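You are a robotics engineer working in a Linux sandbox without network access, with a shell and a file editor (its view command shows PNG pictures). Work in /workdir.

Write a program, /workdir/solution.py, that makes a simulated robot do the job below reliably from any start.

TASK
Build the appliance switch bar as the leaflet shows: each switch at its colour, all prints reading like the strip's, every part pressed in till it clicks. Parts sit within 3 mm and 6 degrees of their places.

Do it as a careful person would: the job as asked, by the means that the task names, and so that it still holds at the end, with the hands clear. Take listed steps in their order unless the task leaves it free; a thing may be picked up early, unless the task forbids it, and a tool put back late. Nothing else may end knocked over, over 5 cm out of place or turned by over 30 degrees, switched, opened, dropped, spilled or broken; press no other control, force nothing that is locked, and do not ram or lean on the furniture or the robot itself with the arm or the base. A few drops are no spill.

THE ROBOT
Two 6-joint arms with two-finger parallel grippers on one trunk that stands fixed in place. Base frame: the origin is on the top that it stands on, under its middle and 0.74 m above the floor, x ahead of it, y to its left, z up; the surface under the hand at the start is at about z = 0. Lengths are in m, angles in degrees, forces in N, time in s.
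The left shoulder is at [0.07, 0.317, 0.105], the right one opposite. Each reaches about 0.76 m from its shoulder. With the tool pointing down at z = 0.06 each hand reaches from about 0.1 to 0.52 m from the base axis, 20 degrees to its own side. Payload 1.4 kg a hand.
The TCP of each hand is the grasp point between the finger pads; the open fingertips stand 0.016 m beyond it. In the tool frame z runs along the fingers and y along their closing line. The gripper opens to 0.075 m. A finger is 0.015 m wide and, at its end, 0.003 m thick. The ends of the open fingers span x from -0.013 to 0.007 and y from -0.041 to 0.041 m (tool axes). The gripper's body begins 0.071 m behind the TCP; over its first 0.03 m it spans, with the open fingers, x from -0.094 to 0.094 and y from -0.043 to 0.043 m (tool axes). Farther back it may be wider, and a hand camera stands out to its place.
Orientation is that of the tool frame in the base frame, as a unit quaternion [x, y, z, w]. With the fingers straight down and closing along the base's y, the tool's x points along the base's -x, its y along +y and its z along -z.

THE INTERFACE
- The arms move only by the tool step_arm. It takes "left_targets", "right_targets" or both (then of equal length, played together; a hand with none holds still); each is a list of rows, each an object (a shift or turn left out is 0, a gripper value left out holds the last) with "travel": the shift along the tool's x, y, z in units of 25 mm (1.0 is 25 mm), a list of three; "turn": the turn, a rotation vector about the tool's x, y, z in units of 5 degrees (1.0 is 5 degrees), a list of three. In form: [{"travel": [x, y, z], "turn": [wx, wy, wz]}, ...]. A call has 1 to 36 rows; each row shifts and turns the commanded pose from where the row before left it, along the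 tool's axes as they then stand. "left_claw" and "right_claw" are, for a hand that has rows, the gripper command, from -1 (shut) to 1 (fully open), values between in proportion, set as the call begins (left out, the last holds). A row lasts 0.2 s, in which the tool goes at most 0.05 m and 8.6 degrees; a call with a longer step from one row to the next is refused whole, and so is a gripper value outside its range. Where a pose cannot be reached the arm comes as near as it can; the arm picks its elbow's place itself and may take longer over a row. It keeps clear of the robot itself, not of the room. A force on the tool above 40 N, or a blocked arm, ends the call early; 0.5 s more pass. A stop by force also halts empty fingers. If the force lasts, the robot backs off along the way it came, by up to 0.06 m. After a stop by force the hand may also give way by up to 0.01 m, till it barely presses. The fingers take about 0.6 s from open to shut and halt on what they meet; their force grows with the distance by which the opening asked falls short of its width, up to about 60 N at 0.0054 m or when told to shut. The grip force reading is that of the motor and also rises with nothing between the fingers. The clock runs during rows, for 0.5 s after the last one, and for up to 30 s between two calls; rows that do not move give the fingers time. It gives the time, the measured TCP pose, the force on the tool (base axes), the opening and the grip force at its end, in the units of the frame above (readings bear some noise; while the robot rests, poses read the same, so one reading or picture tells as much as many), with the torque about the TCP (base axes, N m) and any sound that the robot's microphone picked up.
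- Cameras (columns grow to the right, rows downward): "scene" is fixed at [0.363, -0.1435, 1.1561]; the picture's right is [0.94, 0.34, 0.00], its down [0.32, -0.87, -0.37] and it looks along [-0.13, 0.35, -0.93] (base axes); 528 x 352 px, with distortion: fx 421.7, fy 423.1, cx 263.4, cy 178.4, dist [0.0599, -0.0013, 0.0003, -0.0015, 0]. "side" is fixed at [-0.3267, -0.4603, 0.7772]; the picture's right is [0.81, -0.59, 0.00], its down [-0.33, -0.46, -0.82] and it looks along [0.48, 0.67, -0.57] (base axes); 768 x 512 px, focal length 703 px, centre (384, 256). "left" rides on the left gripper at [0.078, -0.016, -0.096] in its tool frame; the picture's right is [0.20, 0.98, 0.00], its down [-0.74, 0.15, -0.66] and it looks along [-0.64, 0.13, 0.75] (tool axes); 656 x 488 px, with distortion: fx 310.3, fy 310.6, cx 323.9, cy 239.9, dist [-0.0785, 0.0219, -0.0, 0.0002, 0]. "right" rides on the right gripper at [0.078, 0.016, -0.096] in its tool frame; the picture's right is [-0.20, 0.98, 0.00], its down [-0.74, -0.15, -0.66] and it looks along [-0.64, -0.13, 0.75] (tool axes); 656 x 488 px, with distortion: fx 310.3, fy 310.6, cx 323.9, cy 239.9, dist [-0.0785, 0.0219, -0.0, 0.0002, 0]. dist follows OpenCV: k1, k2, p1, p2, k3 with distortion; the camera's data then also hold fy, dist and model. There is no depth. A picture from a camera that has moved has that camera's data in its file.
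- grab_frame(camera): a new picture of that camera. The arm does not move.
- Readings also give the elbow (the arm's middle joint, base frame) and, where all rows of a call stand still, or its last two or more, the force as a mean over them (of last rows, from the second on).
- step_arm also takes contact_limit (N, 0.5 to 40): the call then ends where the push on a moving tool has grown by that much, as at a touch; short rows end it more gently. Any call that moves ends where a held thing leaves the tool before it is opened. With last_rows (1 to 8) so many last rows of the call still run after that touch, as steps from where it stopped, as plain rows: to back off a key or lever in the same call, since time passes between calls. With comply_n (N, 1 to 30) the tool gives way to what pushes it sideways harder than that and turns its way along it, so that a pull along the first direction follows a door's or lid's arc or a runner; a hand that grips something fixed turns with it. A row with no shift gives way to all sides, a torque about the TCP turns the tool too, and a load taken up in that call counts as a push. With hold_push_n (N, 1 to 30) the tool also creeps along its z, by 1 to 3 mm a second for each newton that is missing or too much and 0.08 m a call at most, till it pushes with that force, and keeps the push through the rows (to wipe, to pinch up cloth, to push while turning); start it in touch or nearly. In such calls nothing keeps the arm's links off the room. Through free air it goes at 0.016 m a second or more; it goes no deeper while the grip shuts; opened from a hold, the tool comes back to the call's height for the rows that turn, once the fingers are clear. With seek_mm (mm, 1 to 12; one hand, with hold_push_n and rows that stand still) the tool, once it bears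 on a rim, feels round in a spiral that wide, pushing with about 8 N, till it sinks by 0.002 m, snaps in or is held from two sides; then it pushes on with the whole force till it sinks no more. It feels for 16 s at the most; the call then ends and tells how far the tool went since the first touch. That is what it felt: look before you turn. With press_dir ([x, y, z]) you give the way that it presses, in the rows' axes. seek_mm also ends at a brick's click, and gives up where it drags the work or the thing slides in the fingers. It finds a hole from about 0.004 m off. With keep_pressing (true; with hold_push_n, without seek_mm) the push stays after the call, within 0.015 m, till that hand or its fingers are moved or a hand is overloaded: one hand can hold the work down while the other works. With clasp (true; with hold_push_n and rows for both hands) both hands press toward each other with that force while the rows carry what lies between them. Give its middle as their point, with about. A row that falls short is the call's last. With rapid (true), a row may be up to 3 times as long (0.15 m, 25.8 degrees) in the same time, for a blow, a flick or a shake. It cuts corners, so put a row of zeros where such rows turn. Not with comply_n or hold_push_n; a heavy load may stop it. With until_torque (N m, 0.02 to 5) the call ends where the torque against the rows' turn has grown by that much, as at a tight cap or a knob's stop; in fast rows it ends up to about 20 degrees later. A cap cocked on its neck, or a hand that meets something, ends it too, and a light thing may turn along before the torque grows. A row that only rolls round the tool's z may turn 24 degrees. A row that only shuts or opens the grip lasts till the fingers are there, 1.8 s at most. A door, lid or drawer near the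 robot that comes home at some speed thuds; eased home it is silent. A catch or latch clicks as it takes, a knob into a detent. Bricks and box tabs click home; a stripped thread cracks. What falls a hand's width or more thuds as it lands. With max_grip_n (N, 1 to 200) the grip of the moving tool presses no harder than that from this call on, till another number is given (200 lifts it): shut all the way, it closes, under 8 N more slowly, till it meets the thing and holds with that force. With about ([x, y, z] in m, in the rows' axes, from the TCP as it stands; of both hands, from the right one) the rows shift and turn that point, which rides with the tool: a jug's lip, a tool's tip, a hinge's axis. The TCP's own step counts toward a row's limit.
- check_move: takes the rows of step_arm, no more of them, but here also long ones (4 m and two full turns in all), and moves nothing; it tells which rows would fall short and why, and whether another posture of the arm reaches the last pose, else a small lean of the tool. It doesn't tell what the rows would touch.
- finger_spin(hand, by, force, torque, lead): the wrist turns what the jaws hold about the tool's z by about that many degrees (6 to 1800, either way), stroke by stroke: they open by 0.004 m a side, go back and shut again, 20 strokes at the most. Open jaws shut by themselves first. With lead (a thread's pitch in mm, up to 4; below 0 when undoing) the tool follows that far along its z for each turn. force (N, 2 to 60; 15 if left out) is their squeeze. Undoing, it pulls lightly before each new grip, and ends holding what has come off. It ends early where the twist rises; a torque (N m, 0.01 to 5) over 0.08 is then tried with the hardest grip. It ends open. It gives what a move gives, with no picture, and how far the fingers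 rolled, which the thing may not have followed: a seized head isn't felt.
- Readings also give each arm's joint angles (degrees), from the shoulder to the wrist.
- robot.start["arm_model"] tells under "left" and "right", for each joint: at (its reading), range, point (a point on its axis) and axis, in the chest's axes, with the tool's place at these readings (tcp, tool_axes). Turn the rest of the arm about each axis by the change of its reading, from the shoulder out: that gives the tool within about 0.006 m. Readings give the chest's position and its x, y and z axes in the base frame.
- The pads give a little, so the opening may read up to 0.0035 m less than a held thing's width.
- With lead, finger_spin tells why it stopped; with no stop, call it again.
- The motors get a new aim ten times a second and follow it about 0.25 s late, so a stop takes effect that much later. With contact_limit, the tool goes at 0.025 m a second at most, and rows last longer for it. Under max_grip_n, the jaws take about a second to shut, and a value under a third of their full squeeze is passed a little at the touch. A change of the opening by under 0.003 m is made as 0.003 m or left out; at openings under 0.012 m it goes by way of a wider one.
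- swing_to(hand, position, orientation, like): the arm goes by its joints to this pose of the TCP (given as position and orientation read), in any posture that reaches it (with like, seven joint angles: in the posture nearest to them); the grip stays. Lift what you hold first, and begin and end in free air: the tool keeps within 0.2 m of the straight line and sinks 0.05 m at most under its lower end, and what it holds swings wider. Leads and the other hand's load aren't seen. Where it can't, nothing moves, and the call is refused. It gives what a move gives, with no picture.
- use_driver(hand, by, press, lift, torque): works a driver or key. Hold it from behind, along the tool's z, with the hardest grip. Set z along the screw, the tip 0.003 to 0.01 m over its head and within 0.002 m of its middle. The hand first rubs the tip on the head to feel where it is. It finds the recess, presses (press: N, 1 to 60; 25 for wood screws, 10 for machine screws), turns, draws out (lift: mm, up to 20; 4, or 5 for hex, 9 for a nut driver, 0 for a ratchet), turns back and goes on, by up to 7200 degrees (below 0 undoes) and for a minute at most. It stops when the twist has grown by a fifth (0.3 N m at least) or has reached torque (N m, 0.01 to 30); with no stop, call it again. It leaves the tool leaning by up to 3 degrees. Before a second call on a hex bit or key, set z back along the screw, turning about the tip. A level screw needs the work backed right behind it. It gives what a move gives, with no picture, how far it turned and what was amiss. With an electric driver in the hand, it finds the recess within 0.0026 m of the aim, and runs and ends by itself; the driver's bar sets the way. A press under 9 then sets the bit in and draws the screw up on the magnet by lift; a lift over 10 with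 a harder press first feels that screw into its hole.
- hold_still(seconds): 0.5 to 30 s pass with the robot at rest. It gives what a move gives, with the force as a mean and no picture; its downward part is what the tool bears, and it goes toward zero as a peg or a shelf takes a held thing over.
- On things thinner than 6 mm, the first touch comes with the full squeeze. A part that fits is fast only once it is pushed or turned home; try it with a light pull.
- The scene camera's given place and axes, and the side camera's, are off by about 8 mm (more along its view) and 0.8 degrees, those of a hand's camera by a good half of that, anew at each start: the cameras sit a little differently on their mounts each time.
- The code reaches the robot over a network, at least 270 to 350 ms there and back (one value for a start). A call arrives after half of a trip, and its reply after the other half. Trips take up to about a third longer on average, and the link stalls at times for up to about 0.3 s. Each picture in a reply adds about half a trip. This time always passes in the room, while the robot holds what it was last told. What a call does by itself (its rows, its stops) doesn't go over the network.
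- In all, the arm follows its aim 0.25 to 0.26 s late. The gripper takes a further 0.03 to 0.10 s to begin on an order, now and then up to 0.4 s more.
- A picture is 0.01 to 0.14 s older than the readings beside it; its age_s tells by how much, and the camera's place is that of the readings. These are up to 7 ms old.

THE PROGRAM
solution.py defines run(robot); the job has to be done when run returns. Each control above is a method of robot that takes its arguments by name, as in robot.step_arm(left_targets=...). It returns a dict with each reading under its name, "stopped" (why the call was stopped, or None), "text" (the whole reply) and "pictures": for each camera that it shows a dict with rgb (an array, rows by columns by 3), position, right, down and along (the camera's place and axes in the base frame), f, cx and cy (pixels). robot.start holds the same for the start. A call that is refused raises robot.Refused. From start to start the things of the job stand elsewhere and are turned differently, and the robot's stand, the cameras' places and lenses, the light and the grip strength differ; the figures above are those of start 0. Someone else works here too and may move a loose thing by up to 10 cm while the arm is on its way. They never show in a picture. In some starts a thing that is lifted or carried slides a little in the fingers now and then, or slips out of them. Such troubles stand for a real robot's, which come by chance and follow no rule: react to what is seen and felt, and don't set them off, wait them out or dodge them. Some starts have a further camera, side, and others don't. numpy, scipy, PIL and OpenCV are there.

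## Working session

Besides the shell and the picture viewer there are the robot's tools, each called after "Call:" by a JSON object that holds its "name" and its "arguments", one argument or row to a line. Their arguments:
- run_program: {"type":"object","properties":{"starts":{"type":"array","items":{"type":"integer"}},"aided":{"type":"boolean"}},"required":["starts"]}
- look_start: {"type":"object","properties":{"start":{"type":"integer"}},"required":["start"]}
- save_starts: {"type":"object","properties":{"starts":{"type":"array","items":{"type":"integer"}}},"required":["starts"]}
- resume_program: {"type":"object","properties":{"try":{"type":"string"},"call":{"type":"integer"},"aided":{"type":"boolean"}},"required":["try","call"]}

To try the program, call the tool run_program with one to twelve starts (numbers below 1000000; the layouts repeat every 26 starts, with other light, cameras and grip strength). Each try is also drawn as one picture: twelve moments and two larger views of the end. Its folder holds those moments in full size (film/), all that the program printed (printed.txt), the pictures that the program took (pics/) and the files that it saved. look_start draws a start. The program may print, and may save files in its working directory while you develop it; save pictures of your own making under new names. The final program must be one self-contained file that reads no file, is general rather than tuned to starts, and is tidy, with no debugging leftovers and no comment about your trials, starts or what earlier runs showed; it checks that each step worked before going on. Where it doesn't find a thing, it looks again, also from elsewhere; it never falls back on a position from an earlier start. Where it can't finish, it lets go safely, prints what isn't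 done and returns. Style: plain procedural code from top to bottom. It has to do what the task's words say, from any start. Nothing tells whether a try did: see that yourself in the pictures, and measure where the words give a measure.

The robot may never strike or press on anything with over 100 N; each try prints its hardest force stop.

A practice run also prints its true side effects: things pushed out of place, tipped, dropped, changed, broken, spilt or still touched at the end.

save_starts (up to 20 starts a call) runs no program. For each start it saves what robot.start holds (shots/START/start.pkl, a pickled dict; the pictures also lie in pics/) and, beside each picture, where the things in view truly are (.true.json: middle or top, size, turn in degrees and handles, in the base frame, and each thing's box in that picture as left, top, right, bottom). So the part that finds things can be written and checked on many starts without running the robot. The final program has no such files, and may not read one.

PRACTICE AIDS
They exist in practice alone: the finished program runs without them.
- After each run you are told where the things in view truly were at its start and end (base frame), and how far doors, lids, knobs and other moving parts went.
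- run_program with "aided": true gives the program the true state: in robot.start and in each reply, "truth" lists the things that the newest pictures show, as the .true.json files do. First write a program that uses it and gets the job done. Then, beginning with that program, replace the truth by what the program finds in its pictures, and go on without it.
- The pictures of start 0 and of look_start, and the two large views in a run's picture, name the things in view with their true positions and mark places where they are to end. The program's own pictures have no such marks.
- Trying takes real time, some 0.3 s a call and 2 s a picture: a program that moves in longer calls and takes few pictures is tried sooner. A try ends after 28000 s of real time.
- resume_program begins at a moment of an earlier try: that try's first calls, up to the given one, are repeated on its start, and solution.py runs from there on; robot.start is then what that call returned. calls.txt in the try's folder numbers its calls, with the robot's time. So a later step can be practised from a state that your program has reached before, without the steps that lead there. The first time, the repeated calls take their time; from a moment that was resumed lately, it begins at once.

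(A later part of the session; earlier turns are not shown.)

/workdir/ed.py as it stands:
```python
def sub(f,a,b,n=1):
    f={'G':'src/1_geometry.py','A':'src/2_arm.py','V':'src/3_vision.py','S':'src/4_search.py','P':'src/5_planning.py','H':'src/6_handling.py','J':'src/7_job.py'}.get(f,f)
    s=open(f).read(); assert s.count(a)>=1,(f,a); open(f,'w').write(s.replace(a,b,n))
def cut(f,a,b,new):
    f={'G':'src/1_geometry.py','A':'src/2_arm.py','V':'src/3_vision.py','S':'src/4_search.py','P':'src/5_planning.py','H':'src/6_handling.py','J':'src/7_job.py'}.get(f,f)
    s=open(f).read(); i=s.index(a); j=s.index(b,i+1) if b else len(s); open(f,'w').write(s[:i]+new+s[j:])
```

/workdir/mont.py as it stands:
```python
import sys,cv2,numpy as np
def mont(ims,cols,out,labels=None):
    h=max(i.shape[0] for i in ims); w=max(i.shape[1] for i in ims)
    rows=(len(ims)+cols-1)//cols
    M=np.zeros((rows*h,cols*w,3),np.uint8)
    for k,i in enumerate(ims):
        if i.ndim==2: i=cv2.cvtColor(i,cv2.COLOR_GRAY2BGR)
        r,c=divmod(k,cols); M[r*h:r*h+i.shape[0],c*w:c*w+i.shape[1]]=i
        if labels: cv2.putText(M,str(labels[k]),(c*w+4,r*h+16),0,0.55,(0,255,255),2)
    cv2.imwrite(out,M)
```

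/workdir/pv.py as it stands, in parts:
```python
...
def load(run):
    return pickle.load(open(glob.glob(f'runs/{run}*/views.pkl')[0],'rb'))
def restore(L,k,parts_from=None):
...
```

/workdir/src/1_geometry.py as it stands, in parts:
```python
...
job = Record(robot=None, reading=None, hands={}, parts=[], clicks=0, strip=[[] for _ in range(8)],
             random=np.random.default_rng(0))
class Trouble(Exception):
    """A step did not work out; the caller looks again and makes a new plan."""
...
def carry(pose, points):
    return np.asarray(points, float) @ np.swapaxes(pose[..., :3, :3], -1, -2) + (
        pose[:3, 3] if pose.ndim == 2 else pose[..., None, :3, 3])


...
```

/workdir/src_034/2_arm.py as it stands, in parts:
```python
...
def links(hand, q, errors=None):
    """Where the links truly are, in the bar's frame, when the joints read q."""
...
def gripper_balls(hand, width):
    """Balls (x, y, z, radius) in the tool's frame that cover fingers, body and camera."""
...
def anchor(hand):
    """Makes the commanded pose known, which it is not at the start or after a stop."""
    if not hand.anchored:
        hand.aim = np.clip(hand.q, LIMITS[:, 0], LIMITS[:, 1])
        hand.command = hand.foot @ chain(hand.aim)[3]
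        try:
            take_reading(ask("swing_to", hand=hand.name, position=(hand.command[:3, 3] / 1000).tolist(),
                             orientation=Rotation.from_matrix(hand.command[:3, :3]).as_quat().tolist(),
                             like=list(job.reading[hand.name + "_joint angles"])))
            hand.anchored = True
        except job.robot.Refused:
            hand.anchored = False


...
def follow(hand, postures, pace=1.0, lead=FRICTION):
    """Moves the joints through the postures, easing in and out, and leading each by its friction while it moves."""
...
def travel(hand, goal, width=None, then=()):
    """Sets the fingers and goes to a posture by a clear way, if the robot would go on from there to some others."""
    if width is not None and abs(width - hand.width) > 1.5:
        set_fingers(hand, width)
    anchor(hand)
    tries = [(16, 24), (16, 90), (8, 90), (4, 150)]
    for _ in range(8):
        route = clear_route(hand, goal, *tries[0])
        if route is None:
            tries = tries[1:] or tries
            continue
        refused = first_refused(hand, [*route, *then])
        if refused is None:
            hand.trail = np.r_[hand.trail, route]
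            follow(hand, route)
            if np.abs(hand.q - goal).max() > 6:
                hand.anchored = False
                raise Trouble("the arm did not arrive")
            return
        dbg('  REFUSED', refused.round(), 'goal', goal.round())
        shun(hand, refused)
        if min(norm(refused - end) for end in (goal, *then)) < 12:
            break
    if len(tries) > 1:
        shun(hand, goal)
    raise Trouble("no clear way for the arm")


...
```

```bash
cd /workdir; cat > rf2.py <<'E'
from pv import *
np.set_printoptions(suppress=True,linewidth=200,precision=1)
R=pickle.load(open('ref2.pkl','rb')); q=np.array([r[1] for r in R])
L=load('036_start89'); v=restore(L,107); h=job.hands['left']; h.errors=0*h.errors; h.barred=np.full((1,6),999.)
def parts(q,width=50):
    upper, fore, wrist, tool = links(h, q)
    balls = gripper_balls(h, width); P=carry(tool,balls[:,:3]); foot=h.stand
    on_foot, on_arm = carry(inv(foot), P), carry(inv(upper), P)
    raw=on_arm.copy()
    to_foot = np.maximum(norm(on_foot[..., :2], axis=2) - 46, on_foot[..., 2] + 20)- np.minimum(balls[:, 3], 14)
    on_arm[..., 2] -= np.clip(on_arm[..., 2], 0, 264)
    to_arm = np.maximum(norm(on_arm[..., ::2], axis=2) - 35, np.abs(on_arm[..., 1]) - 42)- np.minimum(balls[:, 3], 14)
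    return to_foot,to_arm,on_foot,raw,balls
f,a,onf,ona,B=parts(q)
for k in np.argsort(np.minimum(f.min(1),a.min(1))):
    if R[k][0] in('031_start20','031_start21'): continue
    i,j=f[k].argmin(),a[k].argmin()
    print(R[k][0],q[k].round(),'foot %.0f'%f[k].min(),onf[k,i].round(),B[i].round(),'arm %.0f'%a[k].min(),ona[k,j].round(),B[j].round())
E
python rf2.py | cut -c1-220
```

```text
036_start89 [ 24. -20. 148.  67.  -1.  52.] foot -2 [ 34.  30. -20.] [  8. -48. -51.   2.] arm -11 [ 19.  13. -18.] [  9. -50. -60.   3.]
036_start89 [ 48. -25. 146.  72. -14. -73.] foot -1 [ 36.  31. -19.] [  8.  46. -44.   2.] arm -11 [ 23.  -9. -13.] [  9.  50. -60.   3.]
029_start37 [ 62. -26. 145.  71.  -8. -61.] foot 4 [ 30.  42. -24.] [  8.  41. -34.   2.] arm -9 [27. -7. -9.] [  9.  50. -60.   3.]
036_start89 [ 77. -21. 144.  72.  -0. -58.] foot 7 [ 33.  43. -20.] [  8.  41. -34.   2.] arm -9 [ 26. -19. -12.] [  8.  48. -51.   2.]
029_start37 [ 30. -23. 148.  71.   4.  80.] foot 7 [ 35.  41. -83.] [ -8. -27.  12.   0.] arm -9 [ 20.  36. -18.] [  9. -50. -60.   3.]
036_start89 [ 62. -25. 145.  70.  -6. -56.] foot 4 [ 28.  42. -14.] [  8.  46. -44.   2.] arm -8 [ 28.  -5. -10.] [  9.  50. -60.   3.]
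029_start37 [ 92. -18. 140.  78.   5. -58.] foot 14 [ 35.  51. -10.] [  8.  37. -22.   1.] arm -7 [ 29. -34.  -7.] [  8.  41. -34.   2.]
036_start89 [ 36. -24. 147.  74.   6.  95.] foot 7 [ 43.  35. -19.] [-32. -41. -44.   2.] arm -5 [ 22. -36. -24.] [-72. -44. -44.   2.]
029_start37 [ 66. -18. 146.  67.  -5. -55.] foot 4 [ 26.  46. -18.] [  8.  48. -51.   2.] arm -3 [ 29.  -5. -19.] [  9.  50. -60.   3.]
029_start37 [ 85. -14. 139.  78.   3. -58.] foot 13 [ 33.  49. -53.] [-5. 27. 16.  0.] arm -3 [ 33. -29.  -7.] [  8.  41. -34.   2.]
036_start89 [ 27. -18. 140.  83. -12.  91.] foot 20 [44. 46.  1.] [-51. -35. -34.   2.] arm -2 [ 35. -19.   4.] [-89. -47. -51.   2.]
029_start37 [ 47. -23. 144.  75.  11.  87.] foot 12 [ 28.  51. -76.] [  8. -28.  16.   0.] arm -2 [ 29.  27. -20.] [  8. -48. -51.   2.]
036_start89 [ 32. -37. 145.  74.  -0.  95.] foot 16 [63. 11. -2.] [-72. -44. -44.   2.] arm -2 [ 31. -41. -17.] [-89. -47. -51.   2.]
029_start42 [-43. -35. 143.  71.   7.  60.] foot 15 [ 51. -36. -12.] [  8. -41. -34.   2.] arm -1 [ 32.   7. -16.] [  8. -48. -51.   2.]
029_start50 [ 57.  -3. 144.  70.  -4. -73.] foot -0 [ 37.  27. -91.] [-5. 27. 16.  0.] arm 4 [ 38. -29. -15.] [  9.  50. -60.   3.]
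029_start37 [ 26. -37. 140.  79. -26. -84.] foot 20 [48. 46. -9.] [  8.  37. -22.   1.] arm 0 [ 35.  11. -12.] [  8.  46. -44.   2.]
029_start42 [-30. -38. 141.  75.  15.  72.] foot 17 [ 54. -30.  -2.] [  8. -41. -34.   2.] arm 1 [37.  4. -9.] [  8. -48. -51.   2.]
031_start19 [-25. -31. 138.  57. -26. -17.] foot 34 [ 48. -44.  28.] [  88.  -16. -101.   23.] arm 1 [ 50. -19.   3.] [  88.  -16. -101.   23.]
036_start89 [ 84. -14. 142.  78.   1. -81.] foot 11 [ 31.  48. -51.] [-17.  28.   2.   0.] arm 2 [ 34. -46.  -1.] [  8.  48. -51.   2.]
029_start42 [-30. -34. 145.  66.  -6. -46.] foot 14 [ 58. -24.  -5.] [  8.  48. -51.   2.] arm 2 [ 35.   8. -19.] [  9.  50. -60.   3.]
036_start89 [ 59.  -8. 139.  74.  -8. -50.] foot 4 [ 22.  44. -64.] [ 8. 28. 16.  0.] arm 6 [42.  7. -9.] [  8.  46. -44.   2.]
029_start37 [ 43. -39. 140.  75. -17. -71.] foot 21 [44. 47.  3.] [  8.  41. -34.   2.] arm 5 [41.  2. -8.] [  8.  48. -51.   2.]
036_start89 [ 43. -39. 140.  75. -18. -72.] foot 21 [44. 49.  3.] [  8.  41. -34.   2.] arm 5 [41.  3. -9.] [  8.  48. -51.   2.]
035_start4 [121. -17. 148.  69.  30. -52.] foot 29 [31. 71. 11.] [  9.  50. -60.   3.] arm 5 [ 54. -51.   9.] [ -2.  35. -84.  17.]
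036_start89 [ 27. -38. 139.  80. -27. -90.] foot 24 [51. 41.  6.] [  8.  41. -34.   2.] arm 6 [ 41.   9. -13.] [  8.  46. -44.   2.]
029_start37 [ 98.   0. 134.  81.   9. -45.] foot 20 [ 38.  54. -37.] [ 8. 28. 16.  0.] arm 6 [ 38. -39. -17.] [ 8. 32. -7.  1.]
031_start19 [ -4. -22. 138.  51.  -3.   2.] foot 31 [ 69. -12.  25.] [  88.  -16. -101.   23.] arm 6 [55. -7.  5.] [  88.  -16. -101.   23.]
029_start37 [ 59. -35. 142.  69.  -8. -57.] foot 20 [36. 57.  0.] [  8.  46. -44.   2.] arm 8 [ 44.  -2. -11.] [  9.  50. -60.   3.]
036_start89 [ 58. -34. 142.  69.  -8. -58.] foot 20 [39. 56. -1.] [  8.  46. -44.   2.] arm 8 [ 44.  -4. -12.] [  9.  50. -60.   3.]
028_start40 [ 40. -16. 145.  64.  -2. -25.] foot 16 [ 40.  47. -90.] [ 8. 28. 16.  0.] arm 9 [ 58. -45.  18.] [  45.  -10. -108.   14.]
029_start37 [ 84.  -6. 136.  78.   3. -56.] foot 19 [ 42.  49. -49.] [ 8. 28. 16.  0.] arm 10 [ 46. -27.  -5.] [  8.  41. -34.   2.]
031_start22 [-89. -25. 150.  64. -33.  64.] foot 34 [ 35. -87.   4.] [-42. -35. -84.  17.] arm 11 [60. 64.  1.] [ -2. -35. -84.  17.]
028_start49 [ -0. -23. 139.  71.   6. -32.] foot 24 [72. -2.  3.] [  8.  46. -44.   2.] arm 15 [ 51.   1. -11.] [  8.  48. -51.   2.]
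036_start89 [ 69. -27. 142.  66.  -0. -48.] foot 25 [31. 65.  7.] [  9.  50. -60.   3.] arm 15 [ 50.  -6. -17.] [  9.  50. -60.   3.]
029_start37 [ 70. -27. 140.  69.   0. -47.] foot 26 [29. 66.  8.] [  8.  48. -51.   2.] arm 15 [ 50.  -5. -16.] [  8.  48. -51.   2.]
035_start4 [112.  -7. 142.  67.  28. -46.] foot 43 [21. 89.  4.] [  9.  50. -60.   3.] arm 16 [ 52. -58. -10.] [  8.  48. -51.   2.]
036_start89 [ 90.  -6. 130.  82.  -2. -50.] foot 23 [ 15.  68. -32.] [ 8. 28. 16.  0.] arm 20 [ 52. -14. -19.] [ 8. 31. -3.  1.]
029_start37 [ 78. -18. 138.  70.   6. -38.] foot 30 [22. 75.  7.] [  8.  48. -51.   2.] arm 21 [ 57.  -6. -12.] [  8.  48. -51.   2.]
036_start83 [-66. -50. 156.  46. -34. -46.] foot 39 [ 74. -66.   6.] [ -2.  35. -84.  17.] arm 21 [ 50.  41. -50.] [ -2.  35. -84.  17.]
028_start31 [-63. -50. 158.  43. -32. -45.] foot 41 [ 77. -65.  -3.] [ -2.  35. -84.  17.] arm 24 [ 44.  39. -58.] [ -2.  35. -84.  17.]
036_start89 [ 77. -17. 140.  66.   6. -40.] foot 33 [25. 78.  3.] [  9.  50. -60.   3.] arm 24 [ 59.  -7. -15.] [  9.  50. -60.   3.]
036_start80 [-121.  -21.  138.   71.  -14.   59.] foot 43 [  0. -91.  19.] [  8. -48. -51.   2.] arm 24 [ 60.  50. -10.] [  8. -46. -44.   2.]
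031_start2 [-136.   -5.  136.   73.  -25.   39.] foot 45 [-33. -88.  19.] [  9. -50. -60.   3.] arm 25 [61. 56. -8.] [  8. -41. -34.   2.]
032_start54 [-136.   -4.  136.   73.  -25.   40.] foot 46 [-33. -89.  19.] [  9. -50. -60.   3.] arm 25 [62. 57. -7.] [  8. -41. -34.   2.]
030_start2 [-136.   -4.  136.   73.  -25.   40.] foot 46 [-33. -89.  19.] [  9. -50. -60.   3.] arm 25 [62. 57. -7.] [  8. -41. -34.   2.]
029_start37 [ 89.  10. 128.  78.  16. -23.] foot 46 [ 46.  79. -50.] [ 8. 28. 16.  0.] arm 26 [ 74. -82. 104.] [  88.  -16. -101.   23.]
036_start89 [ 89.  11. 130.  73.  16. -23.] foot 48 [ 46.  82. -69.] [ 8. 28. 16.  0.] arm 26 [ 73. -82.  88.] [  88.  -16. -101.   23.]
036_start80 [-135.   -5.  136.   73.  -25.   41.] foot 47 [-30. -90.  20.] [  9. -50. -60.   3.] arm 26 [62. 58. -7.] [  8. -41. -34.   2.]
032_start53 [123. -12. 145.  63.  31. -58.] foot 53 [ -6. 113.  19.] [ -2.  35. -84.  17.] arm 26 [ 55. -71.  -7.] [  9.  50. -60.   3.]
029_start37 [ 83.  -9. 135.  72.  10. -32.] foot 39 [21. 85. -0.] [  8.  46. -44.   2.] arm 30 [ 66. -10. -11.] [  8.  46. -44.   2.]
029_start37 [ 86.   2. 134.  70.  14. -27.] foot 45 [ 48.  77. -71.] [ 8. 28. 16.  0.] arm 32 [ 68. -88.  73.] [  88.  -16. -101.   23.]
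036_start89 [ 82.  -8. 137.  68.  10. -33.] foot 41 [20. 87. -7.] [  8.  48. -51.   2.] arm 32 [ 68.  -8. -16.] [  8.  48. -51.   2.]
032_start52 [105. -31. 153.  52.  35. -99.] foot 43 [ -3. 103. -14.] [-79.  35. -84.  17.] arm 33 [ 62. -23. -53.] [-79.  35. -84.  17.]
036_start89 [ 86.   1. 133.  72.  13. -28.] foot 43 [ 46.  77. -64.] [ 8. 28. 16.  0.] arm 33 [ 70. -89.  78.] [  88.  -16. -101.   23.]
032_start54 [-67. -25. 141.  63.   3. -65.] foot 48 [  6. -96.   6.] [  9.  50. -60.   3.] arm 33 [ 67. -32. -24.] [  9.  50. -60.   3.]
036_start80 [-99. -29. 142.  65.   2.  82.] foot 51 [  17. -110.   32.] [ -2. -35. -84.  17.] arm 34 [ 65.  42. -28.] [  9. -50. -60.   3.]
036_start78 [ 104.  -31.  153.   51.   36. -100.] foot 46 [ -0. 106. -14.] [-79.  35. -84.  17.] arm 35 [ 64. -25. -54.] [-79.  35. -84.  17.]
032_start54 [-52.  -9. 140.  62.  16. -48.] foot 51 [ 30. -95.  -8.] [  9.  50. -60.   3.] arm 36 [ 71. -35. -20.] [  9.  50. -60.   3.]
036_start80 [-101.  -27.  142.   67.  -25. -100.] foot 52 [   6. -111.   35.] [-42.  35. -84.  17.] arm 37 [ 70.  69. -23.] [-72.  44. -44.   2.]
031_start2 [-67. -24. 143.  59.   3. -65.] foot 52 [   7. -100.   -6.] [  9.  50. -60.   3.] arm 38 [ 66. -32. -36.] [  9.  50. -60.   3.]
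030_start0 [ 104.  -30.  154.   48.   35. -101.] foot 49 [ -2. 109. -20.] [-79.  35. -84.  17.] arm 39 [ 64. -24. -60.] [-79.  35. -84.  17.]
030_start0 [ 80. -32. 152.  33.  34.  50.] foot 64 [-18. 122. -51.] [  88.  -16. -101.   23.] arm 61 [ 56.  39. -95.] [  88.  -16. -101.   23.]
036_start78 [ 80. -32. 153.  32.  34.  50.] foot 63 [-18. 121. -55.] [  88.  -16. -101.   23.] arm 62 [ 52.  39. -97.] [  88.  -16. -101.   23.]
032_start52 [ 79. -30. 155.  28.  34.  49.] foot 62 [-15. 121. -67.] [  88.  -16. -101.   23.] arm 68 [  50.   38. -106.] [  88.  -16. -101.   23.]
028_start40 [ -9. -55. 102.  71.   5. -21.] foot 201 [ -6. -67. 195.] [  88.  -16. -101.   23.] arm 102 [151. -67. 124.] [  88.  -16. -101.   23.]
032_start74 [-135.  -34.   60.   81.   32.  -23.] foot 333 [-52.  77. 327.] [  88.  -16. -101.   23.] arm 105 [152. -91. 292.] [  88.  -16. -101.   23.]
035_start6 [-90. -36.  66.  80.  19.  50.] foot 314 [ 65. -58. 308.] [  88.  -16. -101.   23.] arm 163 [212.  65. 227.] [  88.  -16. -101.   23.]
035_start6 [-134.  -35.   74.   68.   -1.  -22.] foot 297 [-98. -11. 291.] [  88.  -16. -101.   23.] arm 164 [213. -63. 206.] [  88.  -16. -101.   23.]
035_start6 [-68. -38.  60.  74.  -0.  73.] foot 394 [ 58. -48. 376.] [  9. -50. -60.   3.] arm 199 [245. 122. 303.] [  88.  -16. -101.   23.]
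035_start6 [ -7. -65. 113.  44.  -7. 106.] foot 272 [101. -31. 254.] [-91. -48. -60.   3.] arm 222 [271. -14.  61.] [-79. -35. -84.  17.]
```

```bash
cd /workdir; python - <<'E'
from ed import *
sub('A','''            follow(hand, route)
            if np.abs(hand.q - goal).max() > 6:
                hand.anchored = False
                raise Trouble("the arm did not arrive")
''','''            follow(hand, route)
            hand.anchored &= norm((hand.read - hand.command)[:3, 3]) < 3 and np.abs(hand.q - goal).max() < 2
            if np.abs(hand.q - goal).max() > 6:
                raise Trouble("the arm did not arrive")
''')
sub('A','"""Makes the commanded pose known, which it is not at the start or after a stop."""','"""Makes the commanded pose known, which it is not at the start, after a stop or once it has drifted."""')
E
for d in runs/02[0-9]* runs/032* runs/036*; do awk -v d=$d '/PICK|PLACE/{last=$0} /left the tool|left the fingers|not seen in the fingers/{ if ($0 ~ /TROUBLE/) print substr(d,6), substr($0,1,60), "<=", substr(last,1,80)}' $d/dev.txt 2>/dev/null; done | cut -c1-170; ls -d runs/02[0-9]* runs/032* runs/036* | wc -l
```

```text
020_start0 [317 552s v62] TROUBLE the arm was stopped: stopped in row 1 <= [315 546s v62] PLACE blue [-260.  -100.    22.2] [0. 0. 1.] False True
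020_start18 [289 493s v52] TROUBLE the arm was stopped: stopped in row 4 <= [285 484s v51] PLACE red [260.    0.   22.2] [0. 0. 1.] False False
020_start22 [737 1202s v157] TROUBLE the part is not seen in the fingers <= [729 1192s v155] PLACE plate [ 0.   0.  56.7] [0. 0. 1.] True False
029_start34 [350 679s v72] TROUBLE the arm was stopped: stopped in row 1 <= [348 673s v72] PLACE green [-320.   -40.    22.2] [0. 0. 1.] False 1000
029_start34 [542 1055s v107] TROUBLE the arm was stopped: stopped in row <= [540 1051s v107] PLACE fuse [-65.    0.   56.7] [0. 0. 1.] True 1000
029_start36 [453 899s v96] TROUBLE the arm was stopped: stopped in row 1 <= [451 893s v96] PLACE fuse [-260.  -120.    22.2] [0. 0. 1.] False 1000
029_start37 [382 773s v83] TROUBLE the arm was stopped: stopped in row 6 <= [380 770s v83] PLACE yellow [-360.  -240.    22.2] [0. 0. 1.] False 1000
029_start41 [403 819s v81] TROUBLE the arm was stopped: stopped in row 1 <= [401 814s v81] PLACE fuse [260.  -80.   22.2] [0. 0. 1.] False 1000
032_start69 [108 207s v27] TROUBLE the arm was stopped: stopped in row 4 <= [104 198s v26] PLACE grommet [220.  -80.    6.4] [0. 0. 1.] False 0
036_start88 [722 1512s v142] TROUBLE the arm was stopped: stopped in row <= [718 1502s v141] PLACE fuse [-220.   -80.    22.2] [0. 0. 1.] False 1000
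63
```

```bash
cd /workdir; for d in runs/02[0-9]* runs/032* runs/036*; do awk -v d=$d '/PICK|SHOVE/{last=$0} /refit False/{ print substr(d,6), substr($0,1,50), "<=", substr(last,1,70)}' $d/dev.txt 2>/dev/null; done | cut -c1-150; echo; for d in runs/02[0-9]* runs/032* runs/036*; do grep -h -E "refit True [0-9.]+ (grid|plate)" $d/dev.txt; done | sed 's/.*refit True//' | tr -d '[]' | awk '{d=sqrt($3*$3+$4*$4); if (d>2.5) print}' | head
```

```text
020_start14 [97 164s v25]   refit False 0.85 grommet [ 0.  0.  <= [92 154s v24] PICK grommet at [  65.6 -207.6    7.7] right cost 3.0 fr
020_start18 [307 524s v56]   refit False 0.78 red [ 0. -0.  0. <= [302 513s v55] PICK red at [261.6 -77.7   6.9] left cost 1 from [-0.7 
020_start18 [317 544s v58]   refit False 0.77 red [ 0. -0.  0. <= [312 534s v57] PICK red at [262.7 -75.8   5.6] left cost 1 from [-0.7 
020_start18 [327 566s v60]   refit False 0.75 red [0. 0. 0. 0. <= [322 555s v59] PICK red at [263.2 -75.7   5.6] left cost 1 from [ 0.7 
020_start18 [337 586s v62]   refit False 0.73 red [ 0. -0.  0. <= [332 576s v61] PICK red at [261.7 -76.5   6.3] left cost 1 from [-0.7 
020_start18 [347 608s v64]   refit False 0.72 red [ 0.  0.  0. <= [342 597s v63] PICK red at [261.9 -76.9   5.9] left cost 1 from [-0.7 
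020_start18 [357 629s v66]   refit False 0.75 red [-0. -0. -0. <= [352 618s v65] PICK red at [261.2 -78.1   7.1] left cost 1 from [-0.7 
020_start18 [367 650s v68]   refit False 0.76 red [-0.  0.  0. <= [362 639s v67] PICK red at [261.9 -77.3   6.9] left cost 1 from [-0.7 
020_start18 [377 671s v70]   refit False 0.72 red [-0.  0. -0. <= [372 661s v69] PICK red at [261.7 -76.3   6.2] left cost 1 from [-0.7 
020_start18 [387 692s v72]   refit False 0.78 red [ 0.  0. -0. <= [382 682s v71] PICK red at [262.7 -76.1   5.6] left cost 1 from [-0.7 
020_start18 [397 713s v74]   refit False 0.75 red [0. 0. 0. 0. <= [392 703s v73] PICK red at [263.6 -75.4   6. ] left cost 1 from [-0.7 
020_start18 [407 734s v76]   refit False 0.73 red [ 0. -0. -0. <= [402 724s v75] PICK red at [262.6 -76.1   5.9] left cost 1 from [ 0.7 
020_start18 [417 755s v78]   refit False 0.75 red [-0.  0. -0. <= [412 745s v77] PICK red at [262.3 -75.9   5.7] left cost 1 from [-0.7 
020_start18 [427 776s v80]   refit False 0.77 red [ 0.  0. -0. <= [422 766s v79] PICK red at [262.1 -78.    7.2] left cost 1 from [-0.7 
020_start18 [437 797s v82]   refit False 0.76 red [-0. -0. -0. <= [432 786s v81] PICK red at [262.1 -76.1   5.9] left cost 1 from [-0.7 
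020_start18 [447 818s v84]   refit False 0.76 red [ 0.  0.  0. <= [442 807s v83] PICK red at [262.7 -78.3   6.7] left cost 1 from [-0.7 
020_start18 [457 839s v86]   refit False 0.72 red [-0.  0. -0. <= [452 828s v85] PICK red at [261.7 -76.9   6.4] left cost 1 from [-0.7 
020_start18 [467 860s v88]   refit False 0.73 red [-0.  0. -0. <= [462 849s v87] PICK red at [261.9 -75.7   5.7] left cost 1 from [-0.7 
020_start18 [477 881s v90]   refit False 0.76 red [-0.  0. -0. <= [472 870s v89] PICK red at [262.4 -75.6   5.5] left cost 1 from [-0.7 
020_start18 [487 902s v92]   refit False 0.77 red [-0. -0. -0. <= [482 892s v91] PICK red at [262.1 -78.    6.8] left cost 1 from [-0.7 
020_start18 [497 923s v94]   refit False 0.74 red [ 0.  0. -0. <= [492 913s v93] PICK red at [261.7 -77.    6.2] left cost 1 from [-0.7 
020_start18 [507 944s v96]   refit False 0.77 red [ 0.  0. -0. <= [502 934s v95] PICK red at [262.  -76.1   5.9] left cost 1 from [-0.7 
020_start18 [517 966s v98]   refit False 0.80 red [-0.  0. -0. <= [512 955s v97] PICK red at [262.2 -76.8   6.3] left cost 1 from [-0.7 
020_start18 [527 987s v100]   refit False 0.77 red [ 0. -0.  0 <= [522 977s v99] PICK red at [262.1 -77.6   6.6] left cost 1 from [-0.7 
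020_start18 [537 1009s v102]   refit False 0.75 red [ 0.  0.   <= [532 998s v101] PICK red at [262.3 -76.    5.8] left cost 1 from [-0.7
020_start18 [547 1030s v104]   refit False 0.79 red [0. 0. 0.  <= [542 1019s v103] PICK red at [262.6 -76.1   5.9] left cost 1 from [ 0.
020_start18 [557 1051s v106]   refit False 0.77 red [0. 0. 0.  <= [552 1041s v105] PICK red at [262.9 -76.1   5.8] left cost 1 from [-0.
020_start18 [567 1072s v108]   refit False 0.75 red [-0.  0. - <= [562 1062s v107] PICK red at [262.7 -76.3   5.9] left cost 1 from [-0.
020_start18 [577 1094s v110]   refit False 0.76 red [-0.  0. - <= [572 1083s v109] PICK red at [261.9 -76.    5.9] left cost 1 from [-0.
020_start18 [587 1114s v112]   refit False 0.78 red [ 0.  0.   <= [582 1104s v111] PICK red at [263.1 -76.    5.5] left cost 1 from [-0.
020_start18 [597 1136s v114]   refit False 0.78 red [ 0.  0.   <= [592 1125s v113] PICK red at [261.7 -77.9   6.5] left cost 1 from [-0.
020_start18 [607 1157s v116]   refit False 0.73 red [-0. -0.   <= [602 1146s v115] PICK red at [262.8 -76.    5.7] left cost 1 from [-0.
020_start18 [617 1177s v118]   refit False 0.76 red [ 0.  0.   <= [612 1167s v117] PICK red at [261.1 -78.1   7.5] left cost 1 from [-0.
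020_start18 [627 1198s v120]   refit False 0.79 red [ 0. -0.   <= [622 1188s v119] PICK red at [262.7 -75.6   5.6] left cost 1 from [-0.
020_start18 [637 1219s v122]   refit False 0.73 red [ 0.  0.   <= [632 1209s v121] PICK red at [262.5 -76.2   6. ] left cost 1 from [-0.
020_start18 [647 1240s v124]   refit False 0.73 red [-0.  0. - <= [642 1230s v123] PICK red at [262.6 -75.3   5.5] left cost 1 from [-0.
020_start18 [657 1262s v126]   refit False 0.77 red [-0.  0. - <= [652 1251s v125] PICK red at [262.6 -76.2   5.7] left cost 1 from [-0.
020_start18 [667 1283s v128]   refit False 0.75 red [ 0.  0.   <= [662 1272s v127] PICK red at [262.6 -75.8   5.5] left cost 1 from [-0.
020_start18 [677 1304s v130]   refit False 0.74 red [ 0.  0.   <= [672 1294s v129] PICK red at [262.  -77.6   7.1] left cost 1 from [-0.
020_start19 [471 818s v105]   refit False 0.57 module [ 0. -0. <= [468 812s v104] PICK module at [-258.2  138.5   12.3] left cost 8 from
020_start20 [94 154s v21]   refit False 0.56 grommet [ 0.  0.  <= [91 147s v20] PICK grommet at [ 59.5 -77.6   7.5] left cost 0.0 from [
020_start20 [100 160s v23]   refit False 0.68 grommet [ 0.  0. <= [97 156s v22] PICK grommet at [ 59.  -78.3   7.3] left cost 0.0 from [
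020_start20 [106 165s v25]   refit False 0.68 grommet [-0.  0. <= [103 162s v24] PICK grommet at [ 58.9 -78.3   7.3] left cost 0.0 from 
020_start20 [112 171s v27]   refit False 0.66 grommet [ 0.  0. <= [109 168s v26] PICK grommet at [ 59.  -78.2   7.3] left cost 0.0 from 
020_start5 [1411 2808s v368]   refit False 0.63 module [ 0.   <= [1408 2800s v367] PICK module at [-219.9  137.4   22.2] left cost 0 fr
020_start5 [1784 3577s v479]   refit False 0.61 module [ 0.   <= [1781 3568s v478] PICK module at [-474.7 -257.1   12.2] left cost 0 fr
020_start7 [715 1182s v175]   refit False 0.56 module [ 0.  0 <= [712 1176s v174] PICK module at [-241.4  124.1   12.4] left cost 1 fro
020_start7 [1098 1795s v298]   refit False 0.81 module [-0.   <= [1093 1782s v297] PICK module at [159.7  38.8  18.8] left cost 3 from 
020_start7 [1518 2482s v433]   refit False 0.58 module [ 0.   <= [1515 2474s v432] PICK module at [-468.2   15.2   12.4] left cost 1 fr
021_start18 [176 235s v39]   refit False 0.89 grommet [ 0. -0. <= [173 232s v38] PICK grommet at [222.9  41.    9.1] left cost 0.0 from 
021_start18 [179 240s v40]   refit False 0.89 grommet [ 0.  0. <= [176 235s v39] PICK grommet at [222.9  41.    9.1] left cost 0.0 from 
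021_start18 [182 245s v41]   refit False 0.89 grommet [ 0.  0. <= [179 240s v40] PICK grommet at [222.9  41.    9.1] left cost 0.0 from 
021_start18 [185 250s v42]   refit False 0.89 grommet [ 0.  0. <= [182 245s v41] PICK grommet at [222.9  41.    9.1] left cost 0.0 from 
021_start18 [188 256s v43]   refit False 0.89 grommet [-0.  0. <= [185 250s v42] PICK grommet at [222.9  41.    9.1] left cost 0.0 from 
021_start18 [191 260s v44]   refit False 0.89 grommet [ 0.  0. <= [188 256s v43] PICK grommet at [222.9  41.    9.1] left cost 0.0 from 
028_start31 [647 1174s v145]   refit False 0.60 module [-0.  0 <= [644 1169s v144] PICK module at [-230.4  119.3   12.4] left cost 0 fro
028_start31 [698 1274s v155]   refit False 0.58 module [ 0.  0 <= [694 1264s v154] PICK module at [-229.8  119.2   12.4] left cost 0 fro
028_start40 [297 549s v75]   refit False 0.76 green [ 0. -0.   <= [287 524s v73] SHOVE green [-145.9  -82.4   11.8] left [-54.2 -14.    
029_start27 [54 94s v15]   refit False 0.62 grommet [ 0.  0.   <= [50 86s v14] PICK grommet at [210.1 -23.8   6.6] left cost 0.0 from [-
029_start29 [318 615s v67]   refit False 0.70 module [-0. -0.  <= [315 608s v66] PICK module at [-443.5   48.6   11.5] left cost 1 from 
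029_start32 [51 90s v14]   refit False 0.59 grommet [ 0. -0. - <= [47 82s v13] PICK grommet at [212.9  35.6   7.7] left cost 0.0 from [-
029_start37 [291 595s v66]   refit False 0.83 blue [ 0.  0. -0 <= [280 565s v64] SHOVE blue [-287.1   23.7   10.8] left [  4.  -48.8   0
029_start37 [623 1351s v123]   refit False 0.77 fuse [0. 0. 0. <= [614 1322s v121] SHOVE fuse [ -81.5 -156.6   11.4] left [-38.6  30.2  
029_start41 [98 178s v23]   refit False 0.73 grommet [ 0. -0.  <= [92 164s v22] PICK grommet at [260.3  -0.8   7.5] left cost 0.0 from [
029_start41 [272 534s v55]   refit False 0.55 module [ 0.  0.  <= [269 529s v54] PICK module at [-245.7  131.1   12.4] left cost 1 from 
029_start50 [341 696s v76]   refit False 0.75 module [ 0.  0.  <= [337 690s v75] PICK module at [-236.6    8.4   11.3] left cost 0 from 
032_start53 [191 361s v43]   refit False 0.75 module [ 0. -0.  <= [187 351s v42] PICK module at [ -68.3 -127.7   12.2] left cost 12 from
032_start74 [274 546s v58]   refit False 0.60 module [ 0.  0.  <= [270 536s v57] PICK module at [-228.9  118.3   12.4] left cost 1 from 
032_start77 [358 721s v81]   refit False 0.74 green [-0.  0.   <= [354 684s v80] PICK green at [-48.4   0.5  81.5] left cost 1 from [ 0.
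036_start87 [113 215s v28]   refit False 0.69 grommet [-0.  0. <= [110 210s v27] PICK grommet at [337.3 131.2  10.2] left cost 4.0 from 
036_start89 [619 1241s v115]   refit False 0.77 fuse [ 0.  0.  <= [610 1216s v113] SHOVE fuse [ -81.4 -156.2   10.2] left [-40.1  28.1  

 0.87 plate -0.2 -2.7  0.  -0.2 -0.1  0.2
 0.90 grid -6.3  0.3  0.5  0.2  0.5  0.7
 0.91 grid -5.8  1.2  0.4  0.4  0.3  0.1grep: runs/023_start0/dev.txt: No such file or directory
grep: runs/024_start23/dev.txt: No such file or directory
```

```bash
cd /workdir; grep -l Traceback runs/0[23]*/dev.txt 2>/dev/null | tr '\n' ' '; ls start0/pics v | head -40; python - <<'E'
import cv2
im=cv2.imread('start0/pics/000_side.png'); print(im.shape)
E
```

```text
runs/021_start18/dev.txt runs/025_start0/dev.txt start0/pics:
000_left.json
000_left.png
000_right.json
000_right.png
000_scene.json
000_scene.png
000_side.json
000_side.png

v:
a.png
a0.png
a1.png
b.png
b1.png
c.png
f_22_46.png
f_25_138.png
f_25_30.png
f_2_153.png
(512, 768, 3)
```

View /workdir/start0/pics/000_side.png

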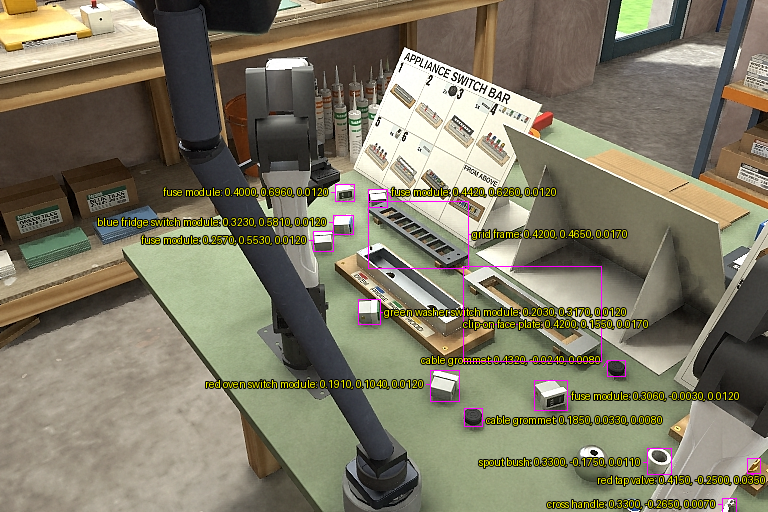

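```bash
cd /workdir; grep -A12 Traceback runs/021_start18/dev.txt runs/025_start0/dev.txt | tail -22 | cut -c1-160; for f in src/[1-9]*; do awk -v f=$f 'length>120 && !/dbg\(/{print substr(f,5,1)":"NR": "length}' $f; done | tr '\n' ' '
```

```text
runs/021_start18/dev.txt-  File "solution.py", line 1675, in run
runs/021_start18/dev.txt-    view = line_up(hand, raised(pose, 12.3), (0, 0, -9))
runs/021_start18/dev.txt-  File "solution.py", line 1377, in line_up
runs/021_start18/dev.txt-    reach = 120 if hand.held.kind in FRAMES else 0 if hand.held.kind == "grommet" else 19
runs/021_start18/dev.txt-                   ^^^^^^^^^^^^^^
runs/021_start18/dev.txt-AttributeError: 'NoneType' object has no attribute 'kind'
runs/021_start18/dev.txt-
runs/021_start18/dev.txt-[193 264s v44]    part grid [-154.8  134.9   12.8] z [-0. -0.  1.] y [0. 1. 0.] score 0.97 col 0 False 
runs/021_start18/dev.txt-[193 264s v44]    part plate [159.4 136.8   9.9] z [-0. -0.  1.] y [0. 1. 0.] score 0.76 col 0 False 
--
runs/025_start0/dev.txt:[5 11s v-1] Traceback (most recent call last):
runs/025_start0/dev.txt-  File "solution.py", line 1710, in run
runs/025_start0/dev.txt-    try: _run(_Spy(robot))
runs/025_start0/dev.txt-         ~~~~^^^^^^^^^^^^^
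runs/025_start0/dev.txt-  File "solution.py", line 1661, in run
runs/025_start0/dev.txt-    ql = np.array([-65, 0, 80, 100, 0, 0.0]); follow(L, [ql])
runs/025_start0/dev.txt-                                              ~~~~~~^^^^^^^^^
runs/025_start0/dev.txt-  File "solution.py", line 500, in follow
runs/025_start0/dev.txt-    raise Trouble("the arm fell short")
runs/025_start0/dev.txt-<run_path>.Trouble: the arm fell short
runs/025_start0/dev.txt-
runs/025_start0/dev.txt-[5 11s v-1] real time 4 cpu 1
1:221: 126 2:96: 130 2:141: 163 2:154: 123 2:177: 124 2:220: 122 2:323: 150 2:324: 125 3:9: 125 3:14: 121 3:111: 121 3:123: 135 3:150: 130 3:210: 133 3:234: 123 3:249: 122 3:252: 135 3:293: 121 3:316: 141 3:323: 122 3:370: 124 3:381: 139 3:388: 129 3:427: 135 3:441: 125 3:451: 128 3:467: 126 3:481: 125 3:513: 131 4:53: 123 4:115: 144 4:129: 121 5:19: 124 5:28: 123 5:57: 129 5:72: 126 5:77: 160 5:84: 130 5:86: 132 5:98: 126 5:99: 148 5:144: 129 5:164: 124 6:133: 124 6:202: 133 6:207: 123 7:8: 142 7:21: 128 7:69: 130 
```

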